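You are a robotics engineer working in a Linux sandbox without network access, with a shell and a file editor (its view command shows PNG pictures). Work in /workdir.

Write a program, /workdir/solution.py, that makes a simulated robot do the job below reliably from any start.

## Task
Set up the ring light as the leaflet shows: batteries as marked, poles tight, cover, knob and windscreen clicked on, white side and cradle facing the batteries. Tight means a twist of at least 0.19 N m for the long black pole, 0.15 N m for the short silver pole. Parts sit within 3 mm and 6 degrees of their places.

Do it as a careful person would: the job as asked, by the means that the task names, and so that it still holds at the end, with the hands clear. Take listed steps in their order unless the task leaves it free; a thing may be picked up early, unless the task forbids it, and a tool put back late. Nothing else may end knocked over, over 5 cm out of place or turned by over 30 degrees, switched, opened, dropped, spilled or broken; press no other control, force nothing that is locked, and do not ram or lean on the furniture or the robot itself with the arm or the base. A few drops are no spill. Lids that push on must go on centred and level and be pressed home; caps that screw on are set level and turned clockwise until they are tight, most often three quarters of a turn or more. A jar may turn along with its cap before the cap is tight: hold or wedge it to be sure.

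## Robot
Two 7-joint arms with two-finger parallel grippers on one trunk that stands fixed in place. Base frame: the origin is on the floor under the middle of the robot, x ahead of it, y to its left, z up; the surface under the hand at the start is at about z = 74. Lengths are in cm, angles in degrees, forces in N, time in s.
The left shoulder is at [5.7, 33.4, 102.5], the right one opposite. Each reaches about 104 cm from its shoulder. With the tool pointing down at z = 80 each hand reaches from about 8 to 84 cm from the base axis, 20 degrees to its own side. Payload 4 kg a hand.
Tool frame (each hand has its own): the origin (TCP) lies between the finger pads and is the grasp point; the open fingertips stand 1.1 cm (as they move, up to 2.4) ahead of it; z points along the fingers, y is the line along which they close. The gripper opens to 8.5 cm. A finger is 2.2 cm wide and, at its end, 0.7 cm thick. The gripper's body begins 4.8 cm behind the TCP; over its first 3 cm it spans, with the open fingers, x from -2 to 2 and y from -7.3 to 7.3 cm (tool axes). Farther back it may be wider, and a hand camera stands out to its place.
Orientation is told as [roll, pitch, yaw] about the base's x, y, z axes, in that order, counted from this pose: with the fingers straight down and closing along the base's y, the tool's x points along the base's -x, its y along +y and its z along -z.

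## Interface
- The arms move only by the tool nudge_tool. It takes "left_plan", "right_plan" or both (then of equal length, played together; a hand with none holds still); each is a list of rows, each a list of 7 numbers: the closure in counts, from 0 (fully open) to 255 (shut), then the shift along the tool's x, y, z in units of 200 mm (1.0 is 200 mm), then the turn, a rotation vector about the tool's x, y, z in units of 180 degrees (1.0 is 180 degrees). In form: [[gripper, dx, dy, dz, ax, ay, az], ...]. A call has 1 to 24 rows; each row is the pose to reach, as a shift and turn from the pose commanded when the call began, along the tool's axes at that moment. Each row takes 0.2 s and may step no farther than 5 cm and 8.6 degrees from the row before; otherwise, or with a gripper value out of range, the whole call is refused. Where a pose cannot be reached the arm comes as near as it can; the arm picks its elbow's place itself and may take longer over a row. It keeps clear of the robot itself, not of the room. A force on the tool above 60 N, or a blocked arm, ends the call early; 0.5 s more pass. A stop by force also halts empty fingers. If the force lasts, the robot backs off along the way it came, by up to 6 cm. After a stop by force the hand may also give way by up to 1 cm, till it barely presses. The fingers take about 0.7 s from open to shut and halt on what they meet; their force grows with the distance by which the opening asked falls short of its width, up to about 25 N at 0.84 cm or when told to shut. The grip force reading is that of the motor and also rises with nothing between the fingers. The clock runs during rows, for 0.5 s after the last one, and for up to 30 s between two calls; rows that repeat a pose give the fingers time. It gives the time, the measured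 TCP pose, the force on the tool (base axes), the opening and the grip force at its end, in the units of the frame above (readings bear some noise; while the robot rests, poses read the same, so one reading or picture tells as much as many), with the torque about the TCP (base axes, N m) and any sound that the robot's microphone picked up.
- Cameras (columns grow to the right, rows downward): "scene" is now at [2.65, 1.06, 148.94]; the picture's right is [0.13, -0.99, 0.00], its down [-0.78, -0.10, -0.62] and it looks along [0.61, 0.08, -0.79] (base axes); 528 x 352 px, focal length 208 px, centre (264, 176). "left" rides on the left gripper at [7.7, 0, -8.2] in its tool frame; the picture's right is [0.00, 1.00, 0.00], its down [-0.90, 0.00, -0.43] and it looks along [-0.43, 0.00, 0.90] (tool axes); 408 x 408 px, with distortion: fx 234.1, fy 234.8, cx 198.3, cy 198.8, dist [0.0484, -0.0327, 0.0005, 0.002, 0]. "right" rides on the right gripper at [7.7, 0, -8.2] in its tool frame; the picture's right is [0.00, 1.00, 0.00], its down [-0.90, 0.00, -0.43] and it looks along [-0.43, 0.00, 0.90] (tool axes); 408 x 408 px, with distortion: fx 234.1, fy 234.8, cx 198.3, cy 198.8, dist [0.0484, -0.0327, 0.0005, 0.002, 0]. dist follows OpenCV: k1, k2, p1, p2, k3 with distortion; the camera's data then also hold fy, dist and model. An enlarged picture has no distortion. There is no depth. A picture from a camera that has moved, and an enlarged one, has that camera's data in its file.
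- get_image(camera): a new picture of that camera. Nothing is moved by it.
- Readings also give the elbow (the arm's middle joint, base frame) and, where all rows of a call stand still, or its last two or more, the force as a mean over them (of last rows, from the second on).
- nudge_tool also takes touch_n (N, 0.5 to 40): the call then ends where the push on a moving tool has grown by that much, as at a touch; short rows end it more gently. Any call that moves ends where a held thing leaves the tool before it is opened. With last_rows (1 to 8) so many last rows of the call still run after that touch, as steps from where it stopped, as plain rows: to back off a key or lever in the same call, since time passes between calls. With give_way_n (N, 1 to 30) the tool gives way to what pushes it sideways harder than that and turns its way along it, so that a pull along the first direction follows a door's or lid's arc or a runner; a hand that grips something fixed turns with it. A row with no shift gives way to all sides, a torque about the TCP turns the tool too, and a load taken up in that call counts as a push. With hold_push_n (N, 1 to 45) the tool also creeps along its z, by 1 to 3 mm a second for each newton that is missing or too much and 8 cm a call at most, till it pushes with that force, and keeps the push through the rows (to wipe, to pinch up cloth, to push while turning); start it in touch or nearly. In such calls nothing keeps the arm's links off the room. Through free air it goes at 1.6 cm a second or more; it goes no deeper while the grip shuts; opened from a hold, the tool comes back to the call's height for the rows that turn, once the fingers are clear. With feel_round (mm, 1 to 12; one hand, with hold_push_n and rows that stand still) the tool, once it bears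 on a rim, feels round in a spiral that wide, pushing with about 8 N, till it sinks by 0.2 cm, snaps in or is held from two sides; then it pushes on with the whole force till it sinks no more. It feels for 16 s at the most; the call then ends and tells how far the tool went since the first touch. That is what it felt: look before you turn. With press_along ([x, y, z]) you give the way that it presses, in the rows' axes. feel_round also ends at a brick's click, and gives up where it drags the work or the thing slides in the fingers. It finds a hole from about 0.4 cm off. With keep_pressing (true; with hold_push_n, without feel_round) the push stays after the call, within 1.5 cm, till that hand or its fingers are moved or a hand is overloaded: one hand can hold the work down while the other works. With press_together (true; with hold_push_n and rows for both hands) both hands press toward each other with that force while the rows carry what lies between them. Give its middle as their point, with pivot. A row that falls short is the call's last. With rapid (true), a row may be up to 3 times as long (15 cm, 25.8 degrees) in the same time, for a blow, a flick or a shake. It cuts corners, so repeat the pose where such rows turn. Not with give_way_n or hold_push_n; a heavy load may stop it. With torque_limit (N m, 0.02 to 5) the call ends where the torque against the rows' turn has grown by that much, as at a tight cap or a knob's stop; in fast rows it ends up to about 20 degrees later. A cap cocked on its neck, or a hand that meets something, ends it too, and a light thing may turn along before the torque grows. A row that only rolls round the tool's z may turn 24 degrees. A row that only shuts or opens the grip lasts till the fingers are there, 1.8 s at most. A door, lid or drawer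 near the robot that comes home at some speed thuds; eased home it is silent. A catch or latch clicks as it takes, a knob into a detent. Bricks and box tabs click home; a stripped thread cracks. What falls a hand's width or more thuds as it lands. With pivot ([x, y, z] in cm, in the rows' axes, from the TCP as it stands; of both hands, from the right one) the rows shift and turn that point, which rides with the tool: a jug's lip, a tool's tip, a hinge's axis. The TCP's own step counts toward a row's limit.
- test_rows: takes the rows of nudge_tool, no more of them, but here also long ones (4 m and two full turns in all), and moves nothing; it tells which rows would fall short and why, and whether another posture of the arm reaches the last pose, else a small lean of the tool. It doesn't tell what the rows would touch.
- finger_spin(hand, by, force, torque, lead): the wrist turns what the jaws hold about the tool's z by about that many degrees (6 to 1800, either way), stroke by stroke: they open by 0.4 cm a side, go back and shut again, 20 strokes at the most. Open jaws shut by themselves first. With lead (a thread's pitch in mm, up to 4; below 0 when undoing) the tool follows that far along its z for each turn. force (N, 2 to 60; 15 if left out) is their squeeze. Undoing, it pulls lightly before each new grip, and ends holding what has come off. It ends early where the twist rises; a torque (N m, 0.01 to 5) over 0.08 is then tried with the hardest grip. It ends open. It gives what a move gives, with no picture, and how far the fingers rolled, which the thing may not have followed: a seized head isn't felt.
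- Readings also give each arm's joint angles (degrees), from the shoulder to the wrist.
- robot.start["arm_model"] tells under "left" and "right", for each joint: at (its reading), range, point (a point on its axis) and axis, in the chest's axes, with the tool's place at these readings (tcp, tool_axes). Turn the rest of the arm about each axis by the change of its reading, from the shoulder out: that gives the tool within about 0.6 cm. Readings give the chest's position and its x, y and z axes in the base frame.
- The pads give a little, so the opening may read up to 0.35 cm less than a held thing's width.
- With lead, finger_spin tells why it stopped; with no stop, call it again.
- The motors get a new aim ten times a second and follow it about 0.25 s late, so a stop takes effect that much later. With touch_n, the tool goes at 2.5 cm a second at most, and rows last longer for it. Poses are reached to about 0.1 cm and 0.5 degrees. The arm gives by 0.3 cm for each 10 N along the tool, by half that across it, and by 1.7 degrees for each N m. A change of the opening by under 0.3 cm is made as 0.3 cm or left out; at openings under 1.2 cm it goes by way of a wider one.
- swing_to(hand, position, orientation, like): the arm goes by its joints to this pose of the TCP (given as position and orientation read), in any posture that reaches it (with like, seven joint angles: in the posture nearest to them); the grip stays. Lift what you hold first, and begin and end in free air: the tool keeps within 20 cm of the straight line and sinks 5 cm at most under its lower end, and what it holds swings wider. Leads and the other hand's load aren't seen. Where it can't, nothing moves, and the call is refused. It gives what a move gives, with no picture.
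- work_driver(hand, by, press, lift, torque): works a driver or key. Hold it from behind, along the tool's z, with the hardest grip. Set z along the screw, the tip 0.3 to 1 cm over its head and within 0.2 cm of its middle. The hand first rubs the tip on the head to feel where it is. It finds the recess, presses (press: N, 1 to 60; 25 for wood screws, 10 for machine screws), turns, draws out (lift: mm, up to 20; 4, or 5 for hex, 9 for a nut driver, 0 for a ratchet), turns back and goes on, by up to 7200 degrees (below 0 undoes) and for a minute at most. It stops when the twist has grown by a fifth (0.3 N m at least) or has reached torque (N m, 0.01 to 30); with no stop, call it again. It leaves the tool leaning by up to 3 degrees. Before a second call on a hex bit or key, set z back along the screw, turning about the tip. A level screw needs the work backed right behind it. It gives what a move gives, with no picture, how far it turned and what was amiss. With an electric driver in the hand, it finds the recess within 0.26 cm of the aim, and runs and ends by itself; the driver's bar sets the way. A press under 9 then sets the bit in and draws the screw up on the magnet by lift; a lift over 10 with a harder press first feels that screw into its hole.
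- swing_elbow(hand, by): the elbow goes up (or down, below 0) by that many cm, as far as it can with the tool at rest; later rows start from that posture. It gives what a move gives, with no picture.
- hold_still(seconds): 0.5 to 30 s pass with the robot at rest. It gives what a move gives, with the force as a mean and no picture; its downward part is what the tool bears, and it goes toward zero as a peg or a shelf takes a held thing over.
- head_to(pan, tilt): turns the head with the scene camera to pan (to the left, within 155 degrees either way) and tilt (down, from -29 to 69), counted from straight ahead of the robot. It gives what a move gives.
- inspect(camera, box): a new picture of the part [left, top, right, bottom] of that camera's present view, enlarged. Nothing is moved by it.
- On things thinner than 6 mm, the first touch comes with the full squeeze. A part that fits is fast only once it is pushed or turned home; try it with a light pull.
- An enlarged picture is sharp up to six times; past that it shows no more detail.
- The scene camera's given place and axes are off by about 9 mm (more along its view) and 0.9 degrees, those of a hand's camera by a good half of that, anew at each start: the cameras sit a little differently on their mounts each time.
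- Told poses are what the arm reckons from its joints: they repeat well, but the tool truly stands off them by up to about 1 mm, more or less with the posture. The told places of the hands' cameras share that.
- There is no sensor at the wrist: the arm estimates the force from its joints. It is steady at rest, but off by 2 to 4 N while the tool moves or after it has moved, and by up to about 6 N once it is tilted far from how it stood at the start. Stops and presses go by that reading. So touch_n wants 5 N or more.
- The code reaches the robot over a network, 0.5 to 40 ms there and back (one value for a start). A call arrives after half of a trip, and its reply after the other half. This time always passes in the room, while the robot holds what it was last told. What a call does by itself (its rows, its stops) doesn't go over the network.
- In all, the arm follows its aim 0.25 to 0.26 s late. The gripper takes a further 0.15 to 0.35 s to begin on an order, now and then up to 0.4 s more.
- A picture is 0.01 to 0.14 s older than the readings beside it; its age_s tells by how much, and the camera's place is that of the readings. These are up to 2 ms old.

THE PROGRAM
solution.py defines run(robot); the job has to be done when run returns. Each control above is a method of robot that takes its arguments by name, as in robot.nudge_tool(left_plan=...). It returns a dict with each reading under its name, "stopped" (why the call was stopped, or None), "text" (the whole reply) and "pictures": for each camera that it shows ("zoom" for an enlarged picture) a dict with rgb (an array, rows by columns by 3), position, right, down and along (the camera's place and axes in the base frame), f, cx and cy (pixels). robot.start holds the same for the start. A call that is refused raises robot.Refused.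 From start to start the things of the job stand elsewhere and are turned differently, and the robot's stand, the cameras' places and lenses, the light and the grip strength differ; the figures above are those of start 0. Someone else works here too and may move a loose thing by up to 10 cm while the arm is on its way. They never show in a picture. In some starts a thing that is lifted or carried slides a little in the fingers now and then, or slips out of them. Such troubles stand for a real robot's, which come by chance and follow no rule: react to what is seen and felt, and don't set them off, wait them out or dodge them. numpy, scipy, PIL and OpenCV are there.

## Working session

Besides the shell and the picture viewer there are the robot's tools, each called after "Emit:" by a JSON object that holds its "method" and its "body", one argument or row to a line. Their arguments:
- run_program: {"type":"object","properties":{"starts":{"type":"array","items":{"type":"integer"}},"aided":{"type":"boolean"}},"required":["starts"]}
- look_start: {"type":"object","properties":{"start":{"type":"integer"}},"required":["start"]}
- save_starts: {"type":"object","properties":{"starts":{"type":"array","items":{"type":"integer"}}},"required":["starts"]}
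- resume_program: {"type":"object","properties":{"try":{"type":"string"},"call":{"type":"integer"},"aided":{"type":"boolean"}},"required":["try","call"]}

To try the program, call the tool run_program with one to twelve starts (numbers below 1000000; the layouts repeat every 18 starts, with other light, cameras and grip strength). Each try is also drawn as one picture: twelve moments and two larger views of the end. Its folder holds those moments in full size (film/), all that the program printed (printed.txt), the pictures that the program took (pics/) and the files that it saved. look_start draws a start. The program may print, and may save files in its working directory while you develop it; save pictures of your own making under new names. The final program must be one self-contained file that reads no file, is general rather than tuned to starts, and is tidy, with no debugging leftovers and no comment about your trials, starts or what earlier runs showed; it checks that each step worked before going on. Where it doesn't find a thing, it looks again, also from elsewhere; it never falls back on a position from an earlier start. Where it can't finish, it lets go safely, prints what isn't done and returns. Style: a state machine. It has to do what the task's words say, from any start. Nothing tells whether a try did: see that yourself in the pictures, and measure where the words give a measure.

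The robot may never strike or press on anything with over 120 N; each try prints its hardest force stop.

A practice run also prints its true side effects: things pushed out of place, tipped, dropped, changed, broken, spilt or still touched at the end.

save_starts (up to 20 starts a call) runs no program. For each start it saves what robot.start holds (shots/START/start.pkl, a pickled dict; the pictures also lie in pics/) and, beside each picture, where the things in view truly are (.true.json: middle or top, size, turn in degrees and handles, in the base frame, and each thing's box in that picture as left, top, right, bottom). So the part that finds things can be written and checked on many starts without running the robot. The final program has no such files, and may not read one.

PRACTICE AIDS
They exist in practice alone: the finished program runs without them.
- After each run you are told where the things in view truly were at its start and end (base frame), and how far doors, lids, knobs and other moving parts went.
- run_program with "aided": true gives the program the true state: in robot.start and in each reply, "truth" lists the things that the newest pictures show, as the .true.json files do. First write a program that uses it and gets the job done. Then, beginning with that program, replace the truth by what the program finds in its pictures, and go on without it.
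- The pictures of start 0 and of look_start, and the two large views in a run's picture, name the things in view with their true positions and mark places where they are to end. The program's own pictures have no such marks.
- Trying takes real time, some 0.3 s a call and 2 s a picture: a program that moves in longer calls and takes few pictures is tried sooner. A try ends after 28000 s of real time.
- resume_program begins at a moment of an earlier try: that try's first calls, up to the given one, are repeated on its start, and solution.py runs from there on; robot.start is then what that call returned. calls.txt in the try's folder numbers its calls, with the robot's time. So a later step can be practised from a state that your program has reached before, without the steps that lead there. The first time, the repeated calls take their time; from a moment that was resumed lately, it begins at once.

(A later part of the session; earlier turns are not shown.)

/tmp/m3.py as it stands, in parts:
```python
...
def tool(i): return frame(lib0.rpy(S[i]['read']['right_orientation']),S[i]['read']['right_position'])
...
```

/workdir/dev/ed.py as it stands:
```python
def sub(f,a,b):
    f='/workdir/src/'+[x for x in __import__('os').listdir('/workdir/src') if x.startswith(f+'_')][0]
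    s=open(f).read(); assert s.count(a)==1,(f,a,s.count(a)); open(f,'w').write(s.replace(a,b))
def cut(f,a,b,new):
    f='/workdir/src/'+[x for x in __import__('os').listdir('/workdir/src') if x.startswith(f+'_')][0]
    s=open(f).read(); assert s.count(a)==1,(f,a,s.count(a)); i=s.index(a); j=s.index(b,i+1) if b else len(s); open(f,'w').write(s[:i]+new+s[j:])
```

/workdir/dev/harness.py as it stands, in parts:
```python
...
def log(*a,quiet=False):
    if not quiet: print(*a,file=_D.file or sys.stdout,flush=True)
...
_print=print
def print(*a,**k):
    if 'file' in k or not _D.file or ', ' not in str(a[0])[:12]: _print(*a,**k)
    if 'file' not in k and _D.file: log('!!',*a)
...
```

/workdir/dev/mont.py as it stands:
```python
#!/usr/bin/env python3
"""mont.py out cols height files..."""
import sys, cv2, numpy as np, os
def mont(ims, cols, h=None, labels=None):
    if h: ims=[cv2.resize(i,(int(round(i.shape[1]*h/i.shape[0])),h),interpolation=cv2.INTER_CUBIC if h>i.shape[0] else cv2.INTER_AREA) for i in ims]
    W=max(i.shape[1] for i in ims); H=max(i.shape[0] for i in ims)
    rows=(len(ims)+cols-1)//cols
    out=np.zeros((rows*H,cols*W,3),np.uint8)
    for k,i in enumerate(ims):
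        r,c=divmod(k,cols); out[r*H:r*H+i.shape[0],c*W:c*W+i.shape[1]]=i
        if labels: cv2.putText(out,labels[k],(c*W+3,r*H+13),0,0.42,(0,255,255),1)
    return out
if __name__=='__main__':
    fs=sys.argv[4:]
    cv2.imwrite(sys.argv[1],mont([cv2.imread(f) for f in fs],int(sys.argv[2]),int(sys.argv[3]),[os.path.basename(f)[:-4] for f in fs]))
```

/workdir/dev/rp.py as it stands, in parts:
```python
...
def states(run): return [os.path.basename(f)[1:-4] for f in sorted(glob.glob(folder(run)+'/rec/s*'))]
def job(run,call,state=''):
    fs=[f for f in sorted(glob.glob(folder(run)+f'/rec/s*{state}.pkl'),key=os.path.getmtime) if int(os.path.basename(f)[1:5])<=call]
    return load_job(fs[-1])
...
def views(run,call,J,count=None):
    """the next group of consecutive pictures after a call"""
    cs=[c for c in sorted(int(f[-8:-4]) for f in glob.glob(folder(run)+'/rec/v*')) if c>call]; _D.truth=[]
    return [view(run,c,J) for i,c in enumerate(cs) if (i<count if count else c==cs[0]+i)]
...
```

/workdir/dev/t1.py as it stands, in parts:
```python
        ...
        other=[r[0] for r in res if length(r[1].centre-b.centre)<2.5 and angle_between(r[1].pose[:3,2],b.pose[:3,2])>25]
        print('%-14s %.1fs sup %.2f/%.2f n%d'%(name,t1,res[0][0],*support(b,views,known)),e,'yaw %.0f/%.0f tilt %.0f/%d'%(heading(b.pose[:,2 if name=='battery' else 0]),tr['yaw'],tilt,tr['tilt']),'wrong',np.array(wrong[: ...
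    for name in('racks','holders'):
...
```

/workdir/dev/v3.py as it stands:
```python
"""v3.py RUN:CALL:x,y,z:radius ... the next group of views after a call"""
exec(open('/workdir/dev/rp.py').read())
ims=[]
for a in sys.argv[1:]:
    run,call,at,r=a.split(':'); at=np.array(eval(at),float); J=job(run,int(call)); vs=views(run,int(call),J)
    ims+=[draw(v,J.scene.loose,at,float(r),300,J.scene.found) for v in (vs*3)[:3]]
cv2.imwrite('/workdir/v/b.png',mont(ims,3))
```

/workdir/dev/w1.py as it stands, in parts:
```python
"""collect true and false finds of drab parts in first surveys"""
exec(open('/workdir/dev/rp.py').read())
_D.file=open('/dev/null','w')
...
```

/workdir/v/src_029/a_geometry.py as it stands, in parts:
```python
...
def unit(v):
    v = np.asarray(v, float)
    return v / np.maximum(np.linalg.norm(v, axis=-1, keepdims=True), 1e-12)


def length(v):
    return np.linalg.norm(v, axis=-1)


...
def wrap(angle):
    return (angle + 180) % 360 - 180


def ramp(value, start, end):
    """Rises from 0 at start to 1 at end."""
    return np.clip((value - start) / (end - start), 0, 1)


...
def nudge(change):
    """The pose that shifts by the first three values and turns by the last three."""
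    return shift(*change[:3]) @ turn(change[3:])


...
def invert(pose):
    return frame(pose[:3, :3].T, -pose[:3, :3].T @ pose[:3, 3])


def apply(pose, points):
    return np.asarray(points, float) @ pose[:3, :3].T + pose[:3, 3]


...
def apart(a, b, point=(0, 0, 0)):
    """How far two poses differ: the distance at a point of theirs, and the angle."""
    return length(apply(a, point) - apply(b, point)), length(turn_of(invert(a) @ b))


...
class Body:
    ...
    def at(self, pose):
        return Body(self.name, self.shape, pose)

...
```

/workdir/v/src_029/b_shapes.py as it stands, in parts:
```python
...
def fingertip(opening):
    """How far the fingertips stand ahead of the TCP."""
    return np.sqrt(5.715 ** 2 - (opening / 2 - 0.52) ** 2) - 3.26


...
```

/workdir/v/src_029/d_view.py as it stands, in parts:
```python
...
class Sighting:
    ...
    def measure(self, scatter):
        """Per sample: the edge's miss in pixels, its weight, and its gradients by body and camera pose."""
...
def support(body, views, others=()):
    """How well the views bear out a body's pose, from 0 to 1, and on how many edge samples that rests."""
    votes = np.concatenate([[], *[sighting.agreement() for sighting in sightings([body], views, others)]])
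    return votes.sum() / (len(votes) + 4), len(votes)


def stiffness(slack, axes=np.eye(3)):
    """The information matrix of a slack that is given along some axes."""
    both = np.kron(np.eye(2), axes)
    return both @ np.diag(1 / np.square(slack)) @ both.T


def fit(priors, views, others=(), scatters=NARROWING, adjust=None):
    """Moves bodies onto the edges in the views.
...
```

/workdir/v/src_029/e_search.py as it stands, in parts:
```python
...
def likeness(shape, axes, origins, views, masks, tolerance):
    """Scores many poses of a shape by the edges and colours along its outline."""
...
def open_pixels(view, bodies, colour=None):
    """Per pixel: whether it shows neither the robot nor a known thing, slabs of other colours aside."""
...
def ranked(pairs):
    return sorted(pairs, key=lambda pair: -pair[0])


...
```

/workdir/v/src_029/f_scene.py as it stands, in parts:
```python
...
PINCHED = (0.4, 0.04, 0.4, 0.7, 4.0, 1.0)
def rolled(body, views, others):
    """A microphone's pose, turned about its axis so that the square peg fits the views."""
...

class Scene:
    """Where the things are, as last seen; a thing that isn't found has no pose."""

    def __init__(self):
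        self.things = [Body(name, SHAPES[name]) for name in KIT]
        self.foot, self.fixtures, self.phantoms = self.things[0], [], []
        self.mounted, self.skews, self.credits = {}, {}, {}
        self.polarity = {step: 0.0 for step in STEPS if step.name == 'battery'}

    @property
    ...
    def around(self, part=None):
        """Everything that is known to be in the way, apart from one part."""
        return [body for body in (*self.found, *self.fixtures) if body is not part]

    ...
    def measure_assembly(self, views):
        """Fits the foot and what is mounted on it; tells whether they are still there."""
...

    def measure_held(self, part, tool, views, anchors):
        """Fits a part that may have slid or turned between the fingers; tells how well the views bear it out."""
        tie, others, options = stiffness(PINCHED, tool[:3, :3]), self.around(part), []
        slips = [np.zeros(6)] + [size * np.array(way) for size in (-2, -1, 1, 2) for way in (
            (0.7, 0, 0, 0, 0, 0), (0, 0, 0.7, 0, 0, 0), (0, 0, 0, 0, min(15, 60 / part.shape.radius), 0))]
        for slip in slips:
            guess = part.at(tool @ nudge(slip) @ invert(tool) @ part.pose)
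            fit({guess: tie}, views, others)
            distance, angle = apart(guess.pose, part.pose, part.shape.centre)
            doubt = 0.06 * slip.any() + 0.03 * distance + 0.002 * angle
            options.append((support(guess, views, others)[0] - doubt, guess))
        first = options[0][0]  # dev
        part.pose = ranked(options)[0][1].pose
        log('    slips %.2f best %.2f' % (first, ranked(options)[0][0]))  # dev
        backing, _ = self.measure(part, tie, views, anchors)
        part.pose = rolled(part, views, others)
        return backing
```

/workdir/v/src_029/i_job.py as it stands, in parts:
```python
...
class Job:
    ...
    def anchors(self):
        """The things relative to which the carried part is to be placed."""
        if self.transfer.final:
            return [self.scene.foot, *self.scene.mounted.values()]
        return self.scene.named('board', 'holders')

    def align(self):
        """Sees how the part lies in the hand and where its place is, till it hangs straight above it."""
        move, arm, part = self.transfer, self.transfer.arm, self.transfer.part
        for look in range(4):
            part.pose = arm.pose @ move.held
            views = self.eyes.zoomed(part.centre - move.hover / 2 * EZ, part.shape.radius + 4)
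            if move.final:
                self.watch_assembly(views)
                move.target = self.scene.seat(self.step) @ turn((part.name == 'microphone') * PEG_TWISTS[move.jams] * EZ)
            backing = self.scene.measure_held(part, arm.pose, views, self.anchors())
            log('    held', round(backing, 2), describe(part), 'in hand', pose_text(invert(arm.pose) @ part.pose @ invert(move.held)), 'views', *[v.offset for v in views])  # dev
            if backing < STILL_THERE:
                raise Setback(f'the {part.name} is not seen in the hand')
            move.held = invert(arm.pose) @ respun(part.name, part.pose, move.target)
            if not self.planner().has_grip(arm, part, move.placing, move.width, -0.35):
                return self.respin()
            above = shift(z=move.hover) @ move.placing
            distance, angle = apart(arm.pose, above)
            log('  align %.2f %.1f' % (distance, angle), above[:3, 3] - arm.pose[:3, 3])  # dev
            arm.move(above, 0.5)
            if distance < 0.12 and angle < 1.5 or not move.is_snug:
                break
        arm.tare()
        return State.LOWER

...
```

```bash
cd /workdir && sed -n 140,362p src/h_grips.py; nproc
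```

```text
    @property
    def is_snug(self):
        """Whether the part goes into or onto something at its target."""
        return self.final or is_in_holder(self.part, self.target)

    @property
    def is_held(self):
        return abs(self.arm.opening - self.width) < min(0.5, 0.75 * self.width)

    def height(self, tool):
        """How far the part stands above its target when the tool is at a pose."""
        return (self.part.at(tool @ self.held).centre - self.part.at(self.target).centre)[2]


def cheapest(*transfers):
    return min(filter(None, transfers), key=lambda transfer: transfer.cost, default=None)


class Planner:
    """Finds transfers that bring parts to their seats; whim is noise on the costs, to vary a retry."""

    def __init__(self, arms, bodies, whim=0.0):
        self.arms, self.bodies, self.whim = arms, bodies, whim

    def around(self, part):
        return [body for body in self.bodies if body is not part]

    def holds(self, part, pose, lift, wanted=True):
        return Holds(self.arms, self.around(part), part.at(pose), lift, wanted)

    def has_grip(self, arm, part, pose, width, least_gap=-0.1):
        """Whether the hand can be at a pose round a part."""
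        gap = clearance(self.around(part), pose[None], hand_balls(width + 0.5))[0]
        log('    has_grip gap %.2f' % gap, arm.strain(pose[None]), quiet=least_gap == -0.2 or gap > 0.1 and arm.strain(pose[None])[0] < 9)  # dev
        return gap > least_gap and apart(arm.drawn_in(pose[None])[0], pose)[0] < 0.35

    def handiest(self, part, poses, width, flaws=0.0):
        """The arm and, of some tool poses at a part, the one that is the least trouble."""
        bodies = self.around(part)
        costs = pose_costs(self.arms, bodies, poses, np.full(len(poses), width + 0.6)) + flaws
        costs += self.whim * np.random.default_rng().random(costs.shape)
        for number, index in np.argwhere(np.isfinite(costs))[np.argsort(costs[np.isfinite(costs)])][:20]:
            if way_out(self.arms[number], poses[index], width, part, bodies):
                return self.arms[number], poses[index]
        raise Setback(f'neither hand gets to the {part.name}')

    def foot_shift(self, foot):
        """The way by which the foot has to be drawn nearer for a hand to get above its poles; None if not at all."""
        top = next(step for step in reversed(STEPS) if step.twist)
        pose = shift(z=top.proud) @ screwing_poses(Body(top.name, SHAPES[top.name], foot.pose @ top.seat))[0]

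        def overreach(way):
            return min(length(arm.wrist_offsets(shift(*way) @ pose)) - arm.span for arm in self.arms)

        def bother(way):
            poses = line(foot.pose, shift(*way) @ foot.pose, 1.0, ROW_TURN)
            gap = clearance(self.around(foot), poses, foot.shape.balls, 0.5, floor=0).min()
            return 8 * max(overreach(way), -0.5) + overreach(way) - 3 * gap + 2 * max(length(way) - 4.5, 0)

        if overreach(np.zeros(3)) < 0.05:
            return None
        return min((-distance * turn(angle * EZ)[:3, 0] for distance in np.arange(1, 12, 0.5)
                    for angle in range(-30, 31, 10)), key=bother)

    def transfer(self, part, source, target):
        """The cheapest transfer between two poses whose ways are all free."""
        bodies, (_, widths, _) = self.around(part), grips(part.name)
        whims = self.whim * np.random.default_rng().random((len(self.arms), len(widths)))
        for _ in range(12):
            costs = transfer_costs(source, target) + whims
            number, grip = np.unravel_index(costs.argmin(), costs.shape)
            if np.isinf(costs[number, grip]):
                break
            arm, ends = self.arms[number], []
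            for holds in (source, target):
                spin = holds.costs[number, grip].argmin()
                if way_out(arm, holds.poses[grip, spin], widths[grip], holds.part, bodies):
                    ends.append(holds.poses[grip, spin])
                else:
                    holds.costs[number][resembles(holds.poses, holds.poses[grip, spin])] += 1.5
            if len(ends) == 2:
                held = invert(ends[1]) @ target.part.pose
                start, goal = (shift(z=holds.lift) @ end for holds, end in zip((source, target), ends))
                if next(routes(arm, start, goal, bodies, widths[grip], part.at(held)), None) is not None:
                    return Transfer(arm, part, widths[grip], invert(part.pose) @ ends[0], source.lift,
                                    target.part.pose, target.lift, held, costs[number, grip])
                for holds, end in zip((source, target), ends):
                    holds.costs[number][resembles(holds.poses, end)] += 1.5
        return None

    def resting_poses(self, part):
        """Yields groups of poses in which a part could be put down for a while, the handiest group first."""
        bodies, yaws = self.around(part), [turn(angle * EZ) for angle in range(0, 360, 45)]
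        for holders in (body for body in bodies if body.name == 'holders'):
            for at in HOLDERS.get(part.name, ()):
                yield [holders.pose @ shift(*at, BOARD_TOP) @ yaw for yaw in yaws[::2 if part.name == 'cradle' else 1]]
        boards = [body for body in bodies if body.name == 'board']
        grid = list(itertools.product(*(spread(size / 2 - 3, 1.5) for size in BOARD_SIZE), [BOARD_TOP]))
        spots = np.vstack([np.empty((0, 3)), *[apply(board.pose, grid) for board in boards]])
        room = np.min([body.distance(spots + height * EZ) - height / 5 for body in bodies if body not in boards
                       for height in (0.5, 5, 10)], axis=0)
        merit = np.minimum(room, max(6, part.shape.radius)) - length(spots - part.centre) / 12
        merit -= np.max([length(spots - arm.shoulder) for arm in self.arms], axis=0) / 6
        roll = turn((part.name == 'microphone') * heading(part.pose[2]) * EZ)
        for _ in range(4 if boards else 0):
            spot, poses = spots[merit.argmax()], []
            merit -= 5 * ramp(length(spots - spot), 20, 0)
            for up in apply(roll, RESTS[part.name]):
                stance = invert(frame_along(up, EZ + EX)) @ shift(*-part.shape.centre)
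                depth = (placed_balls(part.at(stance)) @ (0, 0, -1, 1)).max()
                poses += [shift(*spot + depth * EZ) @ yaw @ stance
                          for yaw in yaws[:1 if part.name not in SYMMETRY and abs(up[2]) > 0.99 else 8]]
            yield poses

    def has_room(self, part, pose):
        others = [body for body in self.around(part)
                  if body.name != 'board' and not (body.name == 'holders' and is_in_holder(part, pose))]
        return clearance(others, pose[None], part.shape.balls)[0] > 0.7

    def staged(self, part, source, onward):
        """A transfer to the resting pose for which its own cost and the onward cost add up to the least."""
        options = []
        for group in self.resting_poses(part) if source.usable.any() else ():
            for pose in (pose for pose in group if self.has_room(part, pose)):
                later = onward(pose) + REGRIP_COST + apart(pose, part.pose)[0] / 30
                if np.isfinite(later):
                    rest = self.holds(part, pose, source.lift, source.usable)
                    options.append((-transfer_costs(source, rest).min() - later, rest, later))
            if options and -ranked(options)[0][0] < source.costs.min() + REGRIP_COST + 4.5:
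                break
        for _, rest, later in ranked(options)[:5]:
            transfer = self.transfer(part, source, rest)
            if transfer:
                return dataclasses.replace(transfer, cost=transfer.cost + later)
        return None

    def source(self, part):
        """The ways to hold a part where it lies, and to lift it till it is free."""
        lifts = np.arange(2.8 if is_in_holder(part, part.pose) else 1.8, 5, 0.5)
        gaps = clearance(self.around(part), np.array([shift(z=lift) @ part.pose for lift in lifts]), part.shape.balls)
        return self.holds(part, part.pose, lifts[np.argmax(gaps > 0.3)])

    def bring(self, part, goal, hover):
        """The next transfer on a part's way to its seat."""
        source, seat = self.source(part), self.holds(part, goal, hover)

        def onward(pose):
            later = DETOUR_COST * (1 + angle_between(pose[2, :3], goal[2, :3]) / 90)
            return min(transfer_costs(self.holds(part, pose, source.lift, seat.usable), seat).min(), later)

        direct = self.transfer(part, source, seat)
        direct = direct and dataclasses.replace(direct, final=True)
        if not seat.usable.any() or direct and direct.cost < source.costs.min() + seat.costs.min() + 4:
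            return direct
        return cheapest(direct, self.staged(part, source, onward))

    def set_aside(self, part, place):
        """A transfer that takes a part well away from a place and from the foot."""
        foot = next(body for body in self.bodies if body.name == 'foot')

        def onward(pose):
            if length((part.at(pose).centre - place)[:2]) < length((part.centre - place)[:2]) + 5:
                return np.inf
            return 3 * ramp(part.at(pose).distance(apply(foot.pose, (*POST, 12))), 22, 10) + 1 - pose[2, 2]

        return self.staged(part, self.source(part), onward)

    def is_shut_in(self, part, coming):
        """Whether a loose part is in the next part's seat, or hard to get at once those before it are mounted."""
        way_in = np.array([shift(z=height) @ coming[0].pose for height in (0, 1, 2)])
        if clearance([part], way_in, coming[0].shape.balls).min() < 0:
            return True
        earlier = list(itertools.takewhile(lambda body: body.name != part.name, coming))
        if not earlier or earlier[0].distance(part.centre) > 8:
            return False
        now, later = self.source(part), Planner(self.arms, [*self.bodies, *earlier]).source(part)
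        return later.costs.min() > now.costs.min() + 2 or later.usable.sum() < min(now.usable.sum() / 2, 10)

    def next_transfer(self, part, hover, loose, coming):
        """The part's next transfer, or that of another loose part that is in its way or would be shut in by it."""
        others, goal = [other for other in loose if other is not part], coming[0].pose
        for other in others:
            aside = self.is_shut_in(other, coming) and self.set_aside(other, coming[0].centre)
            if aside:
                return aside
        best = self.bring(part, goal, hover)
        for place in (part.centre, coming[0].centre):
            for _, other in ranked((-other.distance(place), other) for other in others)[:2]:
                if (not best or best.cost > 7) and other.distance(place) < 16:
                    freed = Planner(self.arms, self.around(other)).bring(part, goal, hover)
                    aside = freed and self.set_aside(other, place)
                    best = cheapest(best, aside and dataclasses.replace(aside, cost=aside.cost + freed.cost))
        return best

    def shove(self, part):
        """An arm, a pose of its shut fingers and a way by which they push a part to where it can be gripped."""
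        bodies, now = self.around(part), self.source(part).usable.sum()
        for distance in (2.5, 6, 1, 11) if now < 30 else ():
            options = []
            for spin in spins('hand'):
                path = line(part.pose, shift(*distance * spin[:3, 0]) @ part.pose, 0.5, ROW_TURN)
                if clearance(bodies, shift(z=0.3) @ path, part.shape.balls).min() > -0.1 * distance:
                    gain = self.holds(part, path[-1], 1.8).usable.sum() - now
                    options.append((gain * (2 + min(spin[0, 0], 0)), spin))
            for spin in (spin for gain, spin in ranked(options) if gain > 0):
                way, (poses, flaws) = distance * spin[:3, 0], pushing_poses(part, spin)
                for share in (0.3, 0.6, 1):
                    later = shift(*share * (way + unit(way))) @ poses
                    flaws = flaws + pose_costs(self.arms, bodies, later, np.zeros(len(poses))) / 3
                with contextlib.suppress(Setback):
                    return *self.handiest(part, poses, 0, flaws), way
        return None

    def make_room(self, part, loose):
        """A transfer that takes the nearest other loose part away from a part, if one is close."""
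        nearest = ranked((-other.distance(part.centre + 6 * EZ), other) for other in loose if other is not part)
        transfers = (self.set_aside(other, part.centre) for nearness, other in nearest if nearness > -12)
        return next(filter(None, transfers), None)


def resembles(poses, pose):
    """Per pose: whether it is turned by less than 10 degrees from the given one."""
    return np.einsum('...ij,ij->...', poses[..., :3, :3], pose[:3, :3]) > 1 + 2 * np.cos(np.radians(10))
2
```

```bash
cd /workdir && sed -n 1,140p src/a_geometry.py; cat dev/harness.py dev/ed.py
```

```text
"""Assembles the desk ring light shown on the leaflet.

Lengths are in cm, angles in degrees, poses are 4 x 4 matrices in the base frame.
The parts are found by fitting their shapes to the edges in the hand cameras' pictures;
a state machine then takes the leaflet's steps in order and checks each of them.
"""
import contextlib
import dataclasses
import enum
import functools
import itertools

import cv2
import numpy as np
from scipy.spatial.transform import Rotation

# ----------------------------------------------------------------------------- geometry

EX, EY, EZ = np.eye(3)
CORNERS = np.array(list(itertools.product((-1, 1), repeat=3)))


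def unit(v):
    v = np.asarray(v, float)
    return v / np.maximum(np.linalg.norm(v, axis=-1, keepdims=True), 1e-12)


def length(v):
    return np.linalg.norm(v, axis=-1)


def dot(a, b):
    return np.einsum('...i,...i->...', a, b)


def wrap(angle):
    return (angle + 180) % 360 - 180


def ramp(value, start, end):
    """Rises from 0 at start to 1 at end."""
    return np.clip((value - start) / (end - start), 0, 1)


def heading(v):
    return np.degrees(np.arctan2(v[1], v[0]))


def angle_between(a, b):
    return np.degrees(np.arccos(np.clip(dot(unit(a), unit(b)), -1, 1)))


def frame(axes=None, origin=(0, 0, 0)):
    pose = np.eye(4)
    if axes is not None:
        pose[:3, :3] = axes
    pose[:3, 3] = origin
    return pose


def shift(x=0.0, y=0.0, z=0.0):
    return frame(origin=(x, y, z))


def turn(vector):
    """The pose that turns by a rotation vector."""
    return frame(cv2.Rodrigues(np.radians(np.asarray(vector, float)))[0])


def nudge(change):
    """The pose that shifts by the first three values and turns by the last three."""
    return shift(*change[:3]) @ turn(change[3:])


def turn_of(pose):
    return Rotation.from_matrix(pose[:3, :3]).as_rotvec(degrees=True)


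def invert(pose):
    return frame(pose[:3, :3].T, -pose[:3, :3].T @ pose[:3, 3])


def apply(pose, points):
    return np.asarray(points, float) @ pose[:3, :3].T + pose[:3, 3]


def turned_about(pose, point, vector):
    return shift(*point) @ turn(vector) @ shift(*-np.asarray(point)) @ pose


def frame_along(z, x_hint, origin=(0, 0, 0)):
    """The pose with the given z axis whose x axis is nearest to x_hint."""
    z = unit(z)
    y = unit(np.cross(z, np.asarray(x_hint) + (1e-7, 2e-7, 3e-7)))
    return frame(np.column_stack([np.cross(y, z), y, z]), origin)


def apart(a, b, point=(0, 0, 0)):
    """How far two poses differ: the distance at a point of theirs, and the angle."""
    return length(apply(a, point) - apply(b, point)), length(turn_of(invert(a) @ b))


def line(start, goal, most_shift, most_turn):
    """Evenly spaced poses on the straight way to goal, without the start."""
    way, rotation = goal[:3, 3] - start[:3, 3], turn_of(invert(start) @ goal)
    count = int(max(length(way) / most_shift, length(rotation) / most_turn)) + 1
    return np.array([shift(*share * way) @ start @ turn(share * rotation)
                     for share in np.arange(1, count + 1) / count])


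def spread(half, step, most=16):
    """Evenly spaced values within -half..half."""
    count = int(np.clip(round(2 * half / step + 0.013), 1, most))
    return half * ((np.arange(count) + 0.5) * 2 / count - 1)


def thinned(count, most):
    """At most so many evenly spaced indices."""
    return np.unique(np.linspace(0, count - 1, most).round().astype(int))


def edge_rows(points, tangent, face_a, face_b, radius):
    """Edge samples: point, tangent, the normals of the two faces and the edge's rounding."""
    points = np.atleast_2d(points)
    columns = [np.broadcast_to(v, points.shape) for v in (points, tangent, face_a, face_b)]
    return np.hstack(columns + [np.full((len(points), 1), radius)])


def slab_span(origins, rays, half):
    """The range of ray parameters within -half..half, for each coordinate."""
    rays = np.where(np.abs(rays) < 1e-9, 1e-9, rays)
    a, b = (-half - origins) / rays, (half - origins) / rays
    return np.minimum(a, b), np.maximum(a, b)


class Box:
    """A block that is part of a shape, 'quiet' if its edges don't show; a 'hole' or 'print' has no height."""

    def __init__(self, size, z, colour, at=(0, 0), fillet=0.0, kind='edge'):
        self.half = np.array([size[0], size[1], z[1] - z[0]]) / 2


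# ---- development harness
import os, pickle, time, glob, traceback, sys, copy
np.set_printoptions(precision=2, suppress=True, linewidth=220)
cv2.setNumThreads(1)
_NAMES={'ring light foot':'foot','crossbar':'crossbar','small light ring':'ring','phone cradle':'cradle','microphone':'microphone','battery':'battery','battery cover':'cover','dimmer knob':'knob','long black pole':'black pole','short silver pole':'silver pole','foam windscreen':'windscreen','battery parts board':'board','ring parts board':'board'}
class _D: file=None; calls=0; truth=[]; t=0; t0=time.time(); pics=0; stop=None; job=None
def log(*a,quiet=False):
    if not quiet: print(*a,file=_D.file or sys.stdout,flush=True)
def pose_text(p): return '%s %s'%(p[:3,3].round(2),turn_of(p).round(1))
def describe(b):
    if hasattr(b,'grip'):
        T=b; pick=T.part.pose@T.grip; put=T.target@invert(T.held)
        return '%s %s final=%s cost %.1f w %.1f tilt %.0f>%.0f grip %s pick %s put %s'%(T.part.name,T.arm.side,T.final,T.cost,T.width,angle_between(pick[:3,2],-EZ),angle_between(put[:3,2],-EZ),T.grip[:3,3],pick[:3,3],put[:3,3])
    s='%s yaw %.1f tilt %.1f'%(b.centre,heading(b.pose[:,2 if abs(b.pose[2,2])<.7 else 0]),angle_between(b.pose[:3,2],EZ))
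    c=[t for t in _D.truth if _NAMES.get(t['name'])==b.name]
    if c:
        t=min(c,key=lambda t:length(t['centre']-b.centre)); s+=' | err %s yaw %d tilt %d'%(b.centre-t['centre'],t['yaw'],t['tilt'])
    return s
class _Proxy:
    def __init__(s,robot): s._r=robot; s.Refused=robot.Refused; s.start=robot.start
    def __getattr__(s,name):
        def call(**k):
            _D.calls+=1
            try: r=getattr(s._r,name)(**k)
            except s.Refused as e: log('      #%d REFUSED'%_D.calls,name,e); raise
            if name=='inspect':
                new=r.get('truth') or []
                if r.get('t',0)-_D.t>.01 or _D.moved: _D.truth=[]
                _D.moved=False; _D.t=r.get('t',0)+5; _D.truth+=new
                c=dict(r['pictures']['zoom']); c['rgb']=cv2.imencode('.png',c['rgb'])[1]
                pickle.dump((k['camera'],c,_plain(_D.job.link.readings),new),open('rec/v%04d.pkl'%_D.calls,'wb'))
            elif name=='test_rows':
                if 'fall short' in r['text']: log('      #%d test'%_D.calls,r['text'][:200])
            else:
                _D.moved=True
                h=k.get('hand') or ('left' if 'left_plan' in k else 'right'); o={a:(round(b,2) if isinstance(b,float) else b) for a,b in k.items() if a in('touch_n','hold_push_n','feel_round','torque')}
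                log('      #%d %s %s%s t=%.0f'%(_D.calls,name[:5],h[0],len(k.get(h+'_plan','')) or '',r['t']),o or '',np.array(r[h+'_position']),'F',np.array(r[h+'_contact_force']),'w',r[h+'_opening'],r[h+'_grasp_force'],r.get('heard') or '',r.get('fingers rolled') or '',(r['stopped'] or '').replace('the force on the tool changed by as much as was asked','TOUCH|').split('|')[0][:150])
            return r
        return call
_D.moved=True; _ALL=STEPS
def _plain(r): return {k:v for k,v in r.items() if k not in('pictures','text','truth')}
class _Pk(pickle.Pickler):
    def persistent_id(s,o):
        if isinstance(o,_Proxy): return ('robot',)
        if isinstance(o,Step): return ('step',[x is o for x in _ALL].index(True))
        if isinstance(o,State): return ('state',o.name)
        if isinstance(o,Shape):
            for k,v in SHAPES.items():
                if v is o: return ('shape',k)
        if isinstance(o,type) and globals().get(o.__name__) is o: return ('class',o.__name__)
class _Up(pickle.Unpickler):
    def persistent_load(s,p):
        return s.robot if p[0]=='robot' else _ALL[p[1]] if p[0]=='step' else State[p[1]] if p[0]=='state' else SHAPES[p[1]] if p[0]=='shape' else globals()[p[1]]
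def load_job(f,robot=None):
    u=_Up(open(f,'rb')); u.robot=robot; J=u.load(); J.scene.__dict__.setdefault('phantoms',[]); J.__dict__.setdefault('previous',None); J.__dict__.setdefault('draws',0); J.scene.__dict__.setdefault('credits',{t:1 for t in J.scene.things}); return J
def checkpoint(job):
    log('%s %s call %d t=%.0f real %.0f'%(job.state.name,job.step and job.step.name,_D.calls,job.link.readings['t'],time.time()-_D.t0))
    job.link.readings=_plain(job.link.readings)
    for l in job.eyes.lenses.values(): l['rgb']=np.zeros(l['rgb'].shape[:2]+(0,))
    _Pk(open('rec/s%04d_%s.pkl'%(_D.calls,job.state.name),'wb')).dump(job)
    if time.time()-_D.t0>2100 or os.path.exists('/workdir/STOP') or os.path.exists('STOP') or STOP_AT and len(job.done)>=STOP_AT or job.setbacks>=QUIT_AT and job.state==State.RECOVER: raise KeyboardInterrupt
_print=print
def print(*a,**k):
    if 'file' in k or not _D.file or ', ' not in str(a[0])[:12]: _print(*a,**k)
    if 'file' not in k and _D.file: log('!!',*a)
_follow=Arm.follow; _D.dropped=set()
def _drop_follow(arm,poses,**k):
    J=_D.job
    if J and J.state==State.CARRY and arm is J.transfer.arm and J.transfer.part not in _D.dropped:
        _D.dropped.add(J.transfer.part); dice=np.random.default_rng()
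        if dice.random()<DROPS.get(J.transfer.part.name,DROPS.get('*',0)):
            n=int(dice.integers(1,min(len(poses),26)+1)); _follow(arm,poses[:n]); c=arm.closure
            arm.set_opening(arm.opening+1.2); arm.set_opening(WIDE_OPEN*(1-c/255)); arm.play(arm.still_rows(3))
            raise Setback('TEST DROP %s'%arm.pose[:3,3].round())
    return _follow(arm,poses,**k)
Arm.follow=_drop_follow
def run(robot):
    _D.file=open('log.txt','w'); _D.t0=time.time(); os.makedirs('rec',exist_ok=True); proxy=_Proxy(robot)
    if robot.start['t']>1:
        f=RESUME; job=load_job(f,proxy); _D.calls=int(os.path.basename(f)[1:5])
        log('resume',f,job.link.readings['t'],robot.start['t'])
        if 'left_position' in robot.start: job.link.readings=robot.start
    else: job=Job(proxy)
    _D.job=job
    try: job.run()
    except KeyboardInterrupt: print('halted',len(job.done))
    except Exception: log(traceback.format_exc()); print('CRASH',traceback.format_exc()[-400:])
    log('END real %.0f'%(time.time()-_D.t0))
def sub(f,a,b):
    f='/workdir/src/'+[x for x in __import__('os').listdir('/workdir/src') if x.startswith(f+'_')][0]
    s=open(f).read(); assert s.count(a)==1,(f,a,s.count(a)); open(f,'w').write(s.replace(a,b))
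def cut(f,a,b,new):
    f='/workdir/src/'+[x for x in __import__('os').listdir('/workdir/src') if x.startswith(f+'_')][0]
    s=open(f).read(); assert s.count(a)==1,(f,a,s.count(a)); i=s.index(a); j=s.index(b,i+1) if b else len(s); open(f,'w').write(s[:i]+new+s[j:])
```

```bash
cd /workdir && cat > dev/h1.py <<'E'
"""h1.py PART(0|1): capture range of measure_held for simulated slips"""
exec(open('/workdir/dev/rp.py').read())
def old(part,tool,views,others):
    return [np.zeros(6)] + [size * np.array(way) for size in (-2, -1, 1, 2) for way in ((0.7, 0, 0, 0, 0, 0), (0, 0, 0.7, 0, 0, 0), (0, 0, 0, 0, min(15, 60 / part.shape.radius), 0))]
def grav(part,tool,views,others):
    down=np.append(unit(-tool[2,:3]*(1,0,1)),(0,0,0))
    return old(part,tool,views,others)+[s*down for s in np.arange(0.7,4.5,0.7)]
def grid(part,tool,views,others):
    sweep=np.arange(-4.4,4.5,0.4)
    slips=np.array(list(itertools.product(sweep,[0],sweep,[0],min(8,30/part.shape.radius)*np.arange(-3,4),[0])))
    poses=tool@np.array([nudge(s) for s in slips])@invert(tool)@part.pose
    masks=[open_pixels(v,others) for v in views]
    sc=likeness(part.shape,poses[:,:3,:3],poses[:,:3,3],views,masks,0.3)
    sc-=0.1*np.maximum((slips[:,:3]@tool[2,:3]),0)
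    out=[]
    for _ in range(4):
        b=sc.argmax(); out.append(slips[b]); sc[length(slips[:,:3]-slips[b,:3])<0.7]=-1
    return grav(part,tool,views,others)+out
def held(S,part,tool,views,gens):
    tie, others = stiffness(PINCHED, tool[:3, :3]), S.around(part); memo={}; res=[]
    for gen in gens:
        options=[]
        for slip in gen(part,tool,views,others):
            k=tuple(slip.round(3))
            if k not in memo:
                guess = part.at(tool @ nudge(slip) @ invert(tool) @ part.pose)
                fit({guess: tie}, views, others)
                distance, angle = apart(guess.pose, part.pose, part.shape.centre)
                sink=np.clip((part.centre-guess.centre)[2],0,None)
                memo[k]=(support(guess, views, others)[0],0.06 * slip.any() + 0.03 * distance + 0.002 * angle,sink,guess)
            s,d,sink,g=memo[k]
            options.append((s-d+(0.02*sink if gen is not old else 0),g))
        res.append(ranked(options)[0])
    return res
dice=np.random.default_rng(1)
runs=sorted(os.path.basename(p) for p in glob.glob('/workdir/runs/02[89]_*'))[int(sys.argv[1])::2]
for run in runs:
    for st in states(run):
        if not st.endswith('ALIGN'): continue
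        call=int(st[:4]); J=job(run,call,'ALIGN'); vs=views(run,call,J); m=J.transfer; p=m.part; tool=m.arm.pose
        p.pose=base=tool@m.held
        if m.final: J.scene.measure_assembly(vs)
        t=time.time(); r0=held(J.scene,p,tool,vs,(old,grav,grid)); t=time.time()-t
        ref=r0[2][1]
        d=dice.uniform(1.2,3.8); down=unit(-tool[2,:3]*(1,0,1)); slip=np.append(d*down+dice.normal(0,.2,3)*(1,0,1),(0,dice.normal(0,3),0))
        p.pose=tool@invert(nudge(slip))@invert(tool)@ref.pose
        r1=held(J.scene,p,tool,vs,(old,grav,grid))
        e=lambda r:'%.2f/%.2f'%(r[0],length(r[1].centre-ref.centre))
        _print('R',run,call,p.name.replace(' ','_'),'moved %.1f'%length(ref.centre-p.at(base).centre),*map(e,r0),'| d %.1f'%d,*map(e,r1),'t %.1f'%t,flush=True)
E
(timeout 560 python dev/h1.py 0 | grep ^R > v/h1a.txt &  timeout 560 python dev/h1.py 1 | grep ^R > v/h1b.txt; wait); cat v/h1a.txt v/h1b.txt | python -c "
import sys,numpy as np
L=[l.split() for l in sys.stdin]; print(len(L))
E=np.array([[float(l[i].split('/')[1]) for i in (6,7,8,12,13,14)] for l in L]); print((E>0.25).sum(0))
for l,e in zip(L,E):
    if (e[[0,1,4,5]]>0.25).any(): print(*l)
print(np.mean([float(l[-1]) for l in L]))"
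```

```text
164
[  3   0   0 118   4   2]
R 029_start60 573 windscreen moved 2.8 0.39/1.91 0.42/0.00 0.42/0.00 | d 2.8 0.39/1.44 0.41/1.44 0.41/1.44 t 1.0
R 029_start60 650 ring moved 2.5 0.15/2.77 0.45/0.00 0.45/0.00 | d 3.6 0.18/3.14 0.43/0.04 0.43/0.04 t 1.0
R 028_start42 193 knob moved 0.2 0.46/0.00 0.46/0.00 0.46/0.00 | d 3.2 0.31/2.38 0.38/0.69 0.38/0.69 t 0.9
R 028_start71 267 crossbar moved 0.1 0.69/0.00 0.69/0.00 0.69/0.00 | d 3.4 0.20/1.74 0.27/1.19 0.58/0.01 t 1.5
R 028_start71 626 silver_pole moved 0.2 0.74/0.00 0.74/0.00 0.74/0.00 | d 2.0 0.59/0.77 0.62/0.77 0.65/0.10 t 1.0
R 029_start65 596 ring moved 4.0 0.30/3.87 0.47/0.02 0.49/0.00 | d 2.7 0.45/0.09 0.51/0.01 0.51/0.01 t 1.2
1.303658536585366
```

```bash
cd /workdir && python dev/v3.py 029_start60:573:75.5,3.8,89:7 029_start60:577:75.5,3.8,89:7 029_start65:596:76.6,-26,85:13
```

```text
(no output)
```

View /workdir/v/b.png

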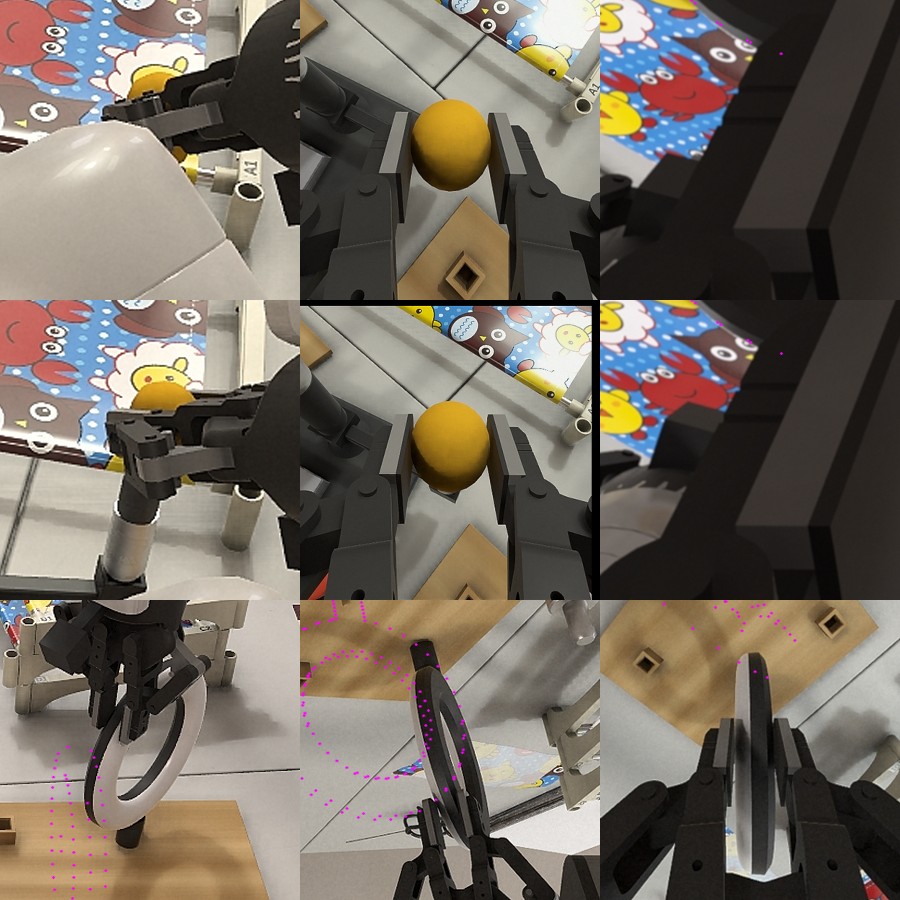

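```bash
cd /workdir && sed -n 100,160p src/b_shapes.py && sed -n 290,338p src/a_geometry.py; grep -n 'wrap(' src/*.py dev/harness.py dev/rp.py
```

```text
    if name not in SYMMETRY:
        return frame_along(pose[:3, 2], like[:3, 0], pose[:3, 3])
    return max(pose @ spins(name), key=lambda option: option[:3, 0] @ like[:3, 0])


@dataclasses.dataclass(frozen=True, eq=False)
class Step:
    """One part's step on the leaflet."""
    name: str
    seat: np.ndarray  # the part's pose in the foot's axes
    depth: float  # how far it slides into or onto its seat
    parent: str = 'foot'
    proud: float = 0.0  # how high it stands until it is clicked or screwed home
    click: float = 0.0  # the push that clicks it home, in N
    twist: float = 0.0  # the twist at which it is tight, in N m


STEPS = (
    *[Step('battery', shift(*bay, 2.33) @ turn(90 * EY) @ shift(z=-2.5), 1.2, proud=0.4, click=14)
      for bay in BAYS],
    Step('cover', shift(*BAYS[1], PLATE_TOP), 1.5, proud=0.12, click=27),
    Step('knob', shift(*KNOB_SHAFT, 1.9), 1.2, proud=0.12, click=27),
    Step('crossbar', shift(*POST, 4.6), 3.0),
    Step('black pole', shift(*POST, 6.2), 1.4, proud=0.37, twist=0.19),
    Step('silver pole', shift(*POST, 13.25), 1.4, 'black pole', proud=0.37, twist=0.15),
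    Step('cradle', shift(-SOCKET_OFFSET, POST[1], 5.0), 2.0, 'crossbar'),
    Step('microphone', shift(SOCKET_OFFSET, POST[1], 5.0), 2.0, 'crossbar'),
    Step('windscreen', shift(SOCKET_OFFSET, POST[1], 11.2), 2.2, 'microphone', proud=0.3, click=11),
    Step('ring', shift(*POST, 18.3), 2.0, 'silver pole'),
)


# ----------------------------------------------------------------------------- the gripper

WIDE_OPEN = 8.5
CAMERA_MOUNT = frame_along((-0.43, 0, 0.9028), EY, (7.67, 0, -8.1))


def fingertip(opening):
    """How far the fingertips stand ahead of the TCP."""
    return np.sqrt(5.715 ** 2 - (opening / 2 - 0.52) ** 2) - 3.26


@functools.lru_cache(maxsize=256)
def hand_balls(opening):
    """Balls (x, y, z, radius in the tool frame) that fill the gripper, its camera and the wrist."""
    half, tip = opening / 2, fingertip(opening)
    knuckle = np.array([half + 2.5, tip - 5.3])
    hinge = np.array([5.8 + 0.07 * opening, -7.0 - 0.235 * opening])
    finger = [(x, half + 0.33, tip - z, 0.35) for x in (-0.75, -0.25, 0.25, 0.75)
              for z in (0.35, 0.9, 1.5, 2.1, 2.7, 3.4)]
    finger += [(0, half + 0.7, tip - z, 0.7) for z in (1.35, 1.95, 2.6, 3.3, 4.0)]
    links = ((np.array([half + 0.85, tip - 4.7]), np.array([1.3, -8.0])), (knuckle, hinge))
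    finger += [(x, *(a + share * (b - a)), 0.95) for a, b in links
               for share in (0, 0.33, 0.67, 1) for x in (-0.8, 0.8)]
    finger += [(0, 0.6, -6.6, 1.9), (0, 1.6, -6.6, 1.9), (0, 3.0, -8.8, 2.1),
               (-4.2, 0.6, -9.4, 1.8), (-4.2, 0.6, -11.3, 1.8),
               (6.0, 2.7, -14.3, 2.8), (6.0, 2.7, -16.5, 2.8)]
    middle = [(8.15, 0, -9.9, 2.2), (5.8, 0, -11.2, 1.8), (0, 0, -11.8, 4.0)]
    middle += [(0, 0, -z, 4.4) for z in (14.5, 18)] + [(0, 0, -z, 5.3) for z in (22, 26.5, 31)]
    return np.array(finger + [(x, -y, z, radius) for x, y, z, radius in finger] + middle)
        a, b = dot(face_a, sight), dot(face_b, sight)
        flank, edge = self.kinds == 'flank', self.kinds == 'edge'
        normal = unit(np.cross(tangent, sight))
        outward = np.where(edge[:, None], face_a + face_b, face_a)
        normal[dot(normal, outward) < 0] *= -1
        crease = edge & (a > 0) & (b > 0)
        offset = np.where(crease[:, None], unit(outward), normal)
        crease &= (self.rows[:, 12] < 0.09) & (np.minimum(a, b) > 0.15)
        outline = edge & (a * b < 0) | flank | np.isin(self.kinds, ('print', 'mouth')) & (b > 0.2)
        crease |= (self.kinds == 'hole') & (b > 0.2)
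        side_on = np.abs(dot(tangent, sight)) < 0.95
        return point + self.rows[:, 12:] * offset, normal, outline & side_on, crease & side_on

    def visible_edges(self, eye):
        """The samples seen from eye: index, point, normal, and whether on the outline."""
        point, normal, outline, crease = self.edge_points(eye)
        index = np.flatnonzero(outline | crease)
        index = index[~self.hides(point[index], eye, -0.02)]
        return index, point[index], normal[index], outline[index]


class Body:
    """A shape at a pose."""

    def __init__(self, name, shape, pose=None):
        self.name, self.shape, self.pose = name, shape, pose

    @property
    def centre(self):
        return apply(self.pose, self.shape.centre)

    def at(self, pose):
        return Body(self.name, self.shape, pose)

    def distance(self, points):
        return self.shape.distance(apply(invert(self.pose), points))

    def hides(self, points, eye, margin=0.1):
        rays = points - eye
        share = np.clip(dot(self.centre - eye, rays) / dot(rays, rays), 0, 1)
        hidden = length(eye + share[:, None] * rays - self.centre) < self.shape.radius + margin
        if hidden.any():
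            inverse = invert(self.pose)
            hidden[hidden] = self.shape.hides(apply(inverse, points[hidden]), apply(inverse, eye), margin)
        return hidden


def placed_balls(body):
    return np.column_stack([apply(body.pose, body.shape.balls[:, :3]), body.shape.balls[:, 3]])
src/a_geometry.py:36:def wrap(angle):
```

```bash
cd /workdir && python - <<'E'
exec(open('dev/ed.py').read())
cut('a','def wrap(angle):','def ramp','')
sub('f','''class Scene:
''','''def slipped(part, tool, opening, views, others):
    """Differing poses, slid and turned between the pads, in which a part looks likeliest."""
    sweep, turns = np.arange(-4.8, 5, 0.4), min(10, 30 / part.shape.radius) * np.arange(-3, 4)
    slips = np.array(list(itertools.product(sweep, [0], sweep, [0], turns, [0])))
    poses = tool @ np.array([nudge(slip) for slip in slips]) @ invert(tool) @ part.pose
    pads = apply(tool, list(itertools.product((-0.8, 0, 0.8), (-opening / 2, opening / 2),
                                              fingertip(opening) - np.arange(0.3, 3.5, 0.6))))
    touch = part.shape.distance((pads - poses[:, None, :3, 3]) @ poses[:, :3, :3]).min(axis=1)
    poses = poses[touch < max(0.25, touch.min() + 0.1)]
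    centres = (poses @ np.append(part.shape.centre, 1))[:, :3]
    score = likeness(part.shape, poses[:, :3, :3], poses[:, :3, 3], views,
                     [open_pixels(view, others) for view in views], 0.3) - 0.015 * length(centres - part.centre)
    for _ in range(12):
        best = score.argmax()
        yield poses[best]
        score -= 0.1 * ramp(length(centres - centres[best]), 1.0, 0.3)
        score[best] = -np.inf


class Scene:
''')
cut('f','    def measure_held',None,'''    def measure_held(self, part, arm, views, anchors):
        """Fits a part that may have slid or turned between the fingers; tells how well the views bear it out."""
        tie, others, options = stiffness(PINCHED, arm.pose[:3, :3]), self.around(part), []
        for pose in (part.pose, *slipped(part, arm.pose, arm.opening, views, others)):
            guess = part.at(pose)
            fit({guess: tie}, views, others)
            distance, angle = apart(guess.pose, part.pose, part.shape.centre)
            doubt = 0.06 * bool(options) + 0.03 * distance + 0.002 * angle
            options.append((support(guess, views, others)[0] - doubt, guess))
        first = options[0][0]  # dev
        part.pose = ranked(options)[0][1].pose
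        log('    slips %.2f best %.2f' % (first, ranked(options)[0][0]))  # dev
        backing, _ = self.measure(part, tie, views, anchors)
        part.pose = rolled(part, views, others)
        return backing
''')
sub('i','measure_held(part, arm.pose, views','measure_held(part, arm, views')
E
cat > dev/h2.py <<'E'
"""h2.py PART(0|1): capture range of measure_held for simulated slips"""
exec(open('/workdir/dev/rp.py').read())
dice=np.random.default_rng(1)
runs=sorted(os.path.basename(p) for p in glob.glob('/workdir/runs/02[%s]_*'%sys.argv[2]))[int(sys.argv[1])::2]
for run in runs:
    for st in states(run):
        if not st.endswith('ALIGN'): continue
        call=int(st[:4]); J=job(run,call,'ALIGN'); vs=views(run,call,J); m=J.transfer; p=m.part; tool=m.arm.pose
        if not vs: continue
        p.pose=base=tool@m.held
        if m.final: J.scene.measure_assembly(vs)
        t=time.time(); b0=J.scene.measure_held(p,m.arm,vs,J.anchors()); t=time.time()-t
        ref=p.at(p.pose)
        for v in vs: v.offset[:]=0
        d=dice.uniform(0.5,3.8); down=unit(-tool[2,:3]*(1,0,1)); slip=np.append(d*down+dice.normal(0,.2,3)*(1,0,1),(0,dice.normal(0,3),0))
        p.pose=tool@invert(nudge(slip))@invert(tool)@ref.pose
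        b1=J.scene.measure_held(p,m.arm,vs,J.anchors())
        _print('R',run,call,p.name.replace(' ','_'),'moved %.1f %.0f %.2f'%(*apart(base,ref.pose,p.shape.centre),b0),'| d %.1f %.2f %.2f %.0f'%(d,b1,*apart(p.pose,ref.pose,p.shape.centre)),'t %.1f'%t,flush=True)
E
(timeout 560 python dev/h2.py 0 3589 | grep ^R > v/h1a.txt &  timeout 560 python dev/h2.py 1 3589 | grep ^R > v/h1b.txt; wait); cat v/h1a.txt v/h1b.txt | python -c "
import sys,numpy as np
L=[l.split() for l in sys.stdin]; print(len(L))
for l in L:
    if float(l[5])>0.7 or float(l[6])>8 or float(l[12])>.25 or float(l[13])>6: print(*l)
print(np.mean([float(l[-1]) for l in L]))"
```

```text
278
R 023_start0 199 knob moved 0.3 3 0.74 | d 3.0 0.69 0.52 3 t 0.9
R 023_start17 379 knob moved 0.2 10 0.54 | d 1.1 0.56 0.03 0 t 0.8
R 023_start6 167 battery moved 0.1 1 0.65 | d 3.3 0.46 0.54 16 t 0.9
R 028_start38 197 knob moved 0.2 7 0.66 | d 2.6 0.62 0.12 9 t 0.9
R 028_start38 221 knob moved 0.3 3 0.61 | d 1.0 0.54 0.31 28 t 0.8
R 028_start45 194 knob moved 0.1 3 0.62 | d 1.8 0.64 0.04 10 t 0.9
R 028_start67 515 windscreen moved 0.2 2 0.58 | d 3.4 0.51 2.93 32 t 0.8
R 029_start54 147 battery moved 0.1 0 0.53 | d 2.9 0.56 0.56 11 t 0.8
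R 029_start60 245 knob moved 0.1 3 0.59 | d 1.6 0.65 0.04 8 t 0.9
R 029_start60 573 windscreen moved 1.3 10 0.50 | d 3.2 0.51 0.20 3 t 1.1
R 029_start60 650 ring moved 2.5 2 0.54 | d 1.7 0.53 0.04 0 t 1.0
R 029_start70 288 knob moved 0.2 1 0.68 | d 1.5 0.66 0.09 13 t 0.7
R 023_start1 116 battery moved 0.0 1 0.54 | d 3.0 0.37 0.71 15 t 0.9
R 023_start1 196 knob moved 0.1 1 0.60 | d 3.0 0.66 0.07 10 t 1.2
R 023_start1 261 black_pole moved 0.1 1 0.75 | d 0.9 0.81 0.42 4 t 1.0
R 023_start1 309 silver_pole moved 1.8 1 0.76 | d 0.6 0.74 0.02 0 t 1.1
R 023_start4 94 battery moved 0.0 1 0.68 | d 1.2 0.51 0.56 16 t 1.2
R 023_start4 621 windscreen moved 1.8 2 0.58 | d 3.3 0.59 0.05 1 t 1.2
R 023_start8 55 battery moved 0.1 1 0.50 | d 2.5 0.51 0.02 12 t 1.3
R 025_start15 54 battery moved 2.3 34 0.38 | d 1.3 0.44 1.17 10 t 1.2
R 028_start42 84 battery moved 0.1 2 0.68 | d 1.0 0.36 0.97 3 t 1.2
R 028_start42 113 battery moved 0.2 2 0.60 | d 3.6 0.61 0.02 10 t 1.2
R 028_start42 193 knob moved 0.6 2 0.49 | d 2.4 0.46 2.87 23 t 0.8
R 028_start71 166 battery moved 0.1 1 0.55 | d 2.6 0.56 0.01 7 t 1.3
R 028_start71 234 knob moved 0.3 10 0.59 | d 3.7 0.59 0.01 0 t 1.3
R 028_start71 626 silver_pole moved 0.3 1 0.74 | d 1.9 0.71 0.28 0 t 0.6
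R 029_start57 86 battery moved 0.1 1 0.55 | d 1.8 0.59 0.01 14 t 1.2
R 029_start57 183 knob moved 0.1 6 0.63 | d 3.5 0.68 0.05 8 t 1.3
R 029_start57 196 knob moved 0.0 9 0.63 | d 1.9 0.63 0.01 3 t 1.4
R 029_start65 596 ring moved 4.0 6 0.66 | d 3.8 0.66 0.00 0 t 1.0
R 029_start65 617 ring moved 0.8 4 0.64 | d 1.6 0.64 0.00 0 t 0.9
R 029_start89 175 battery moved 0.1 0 0.54 | d 1.0 0.54 0.02 19 t 0.8
R 029_start89 261 knob moved 0.2 10 0.59 | d 3.2 0.64 0.19 12 t 0.8
1.1823741007194246
```

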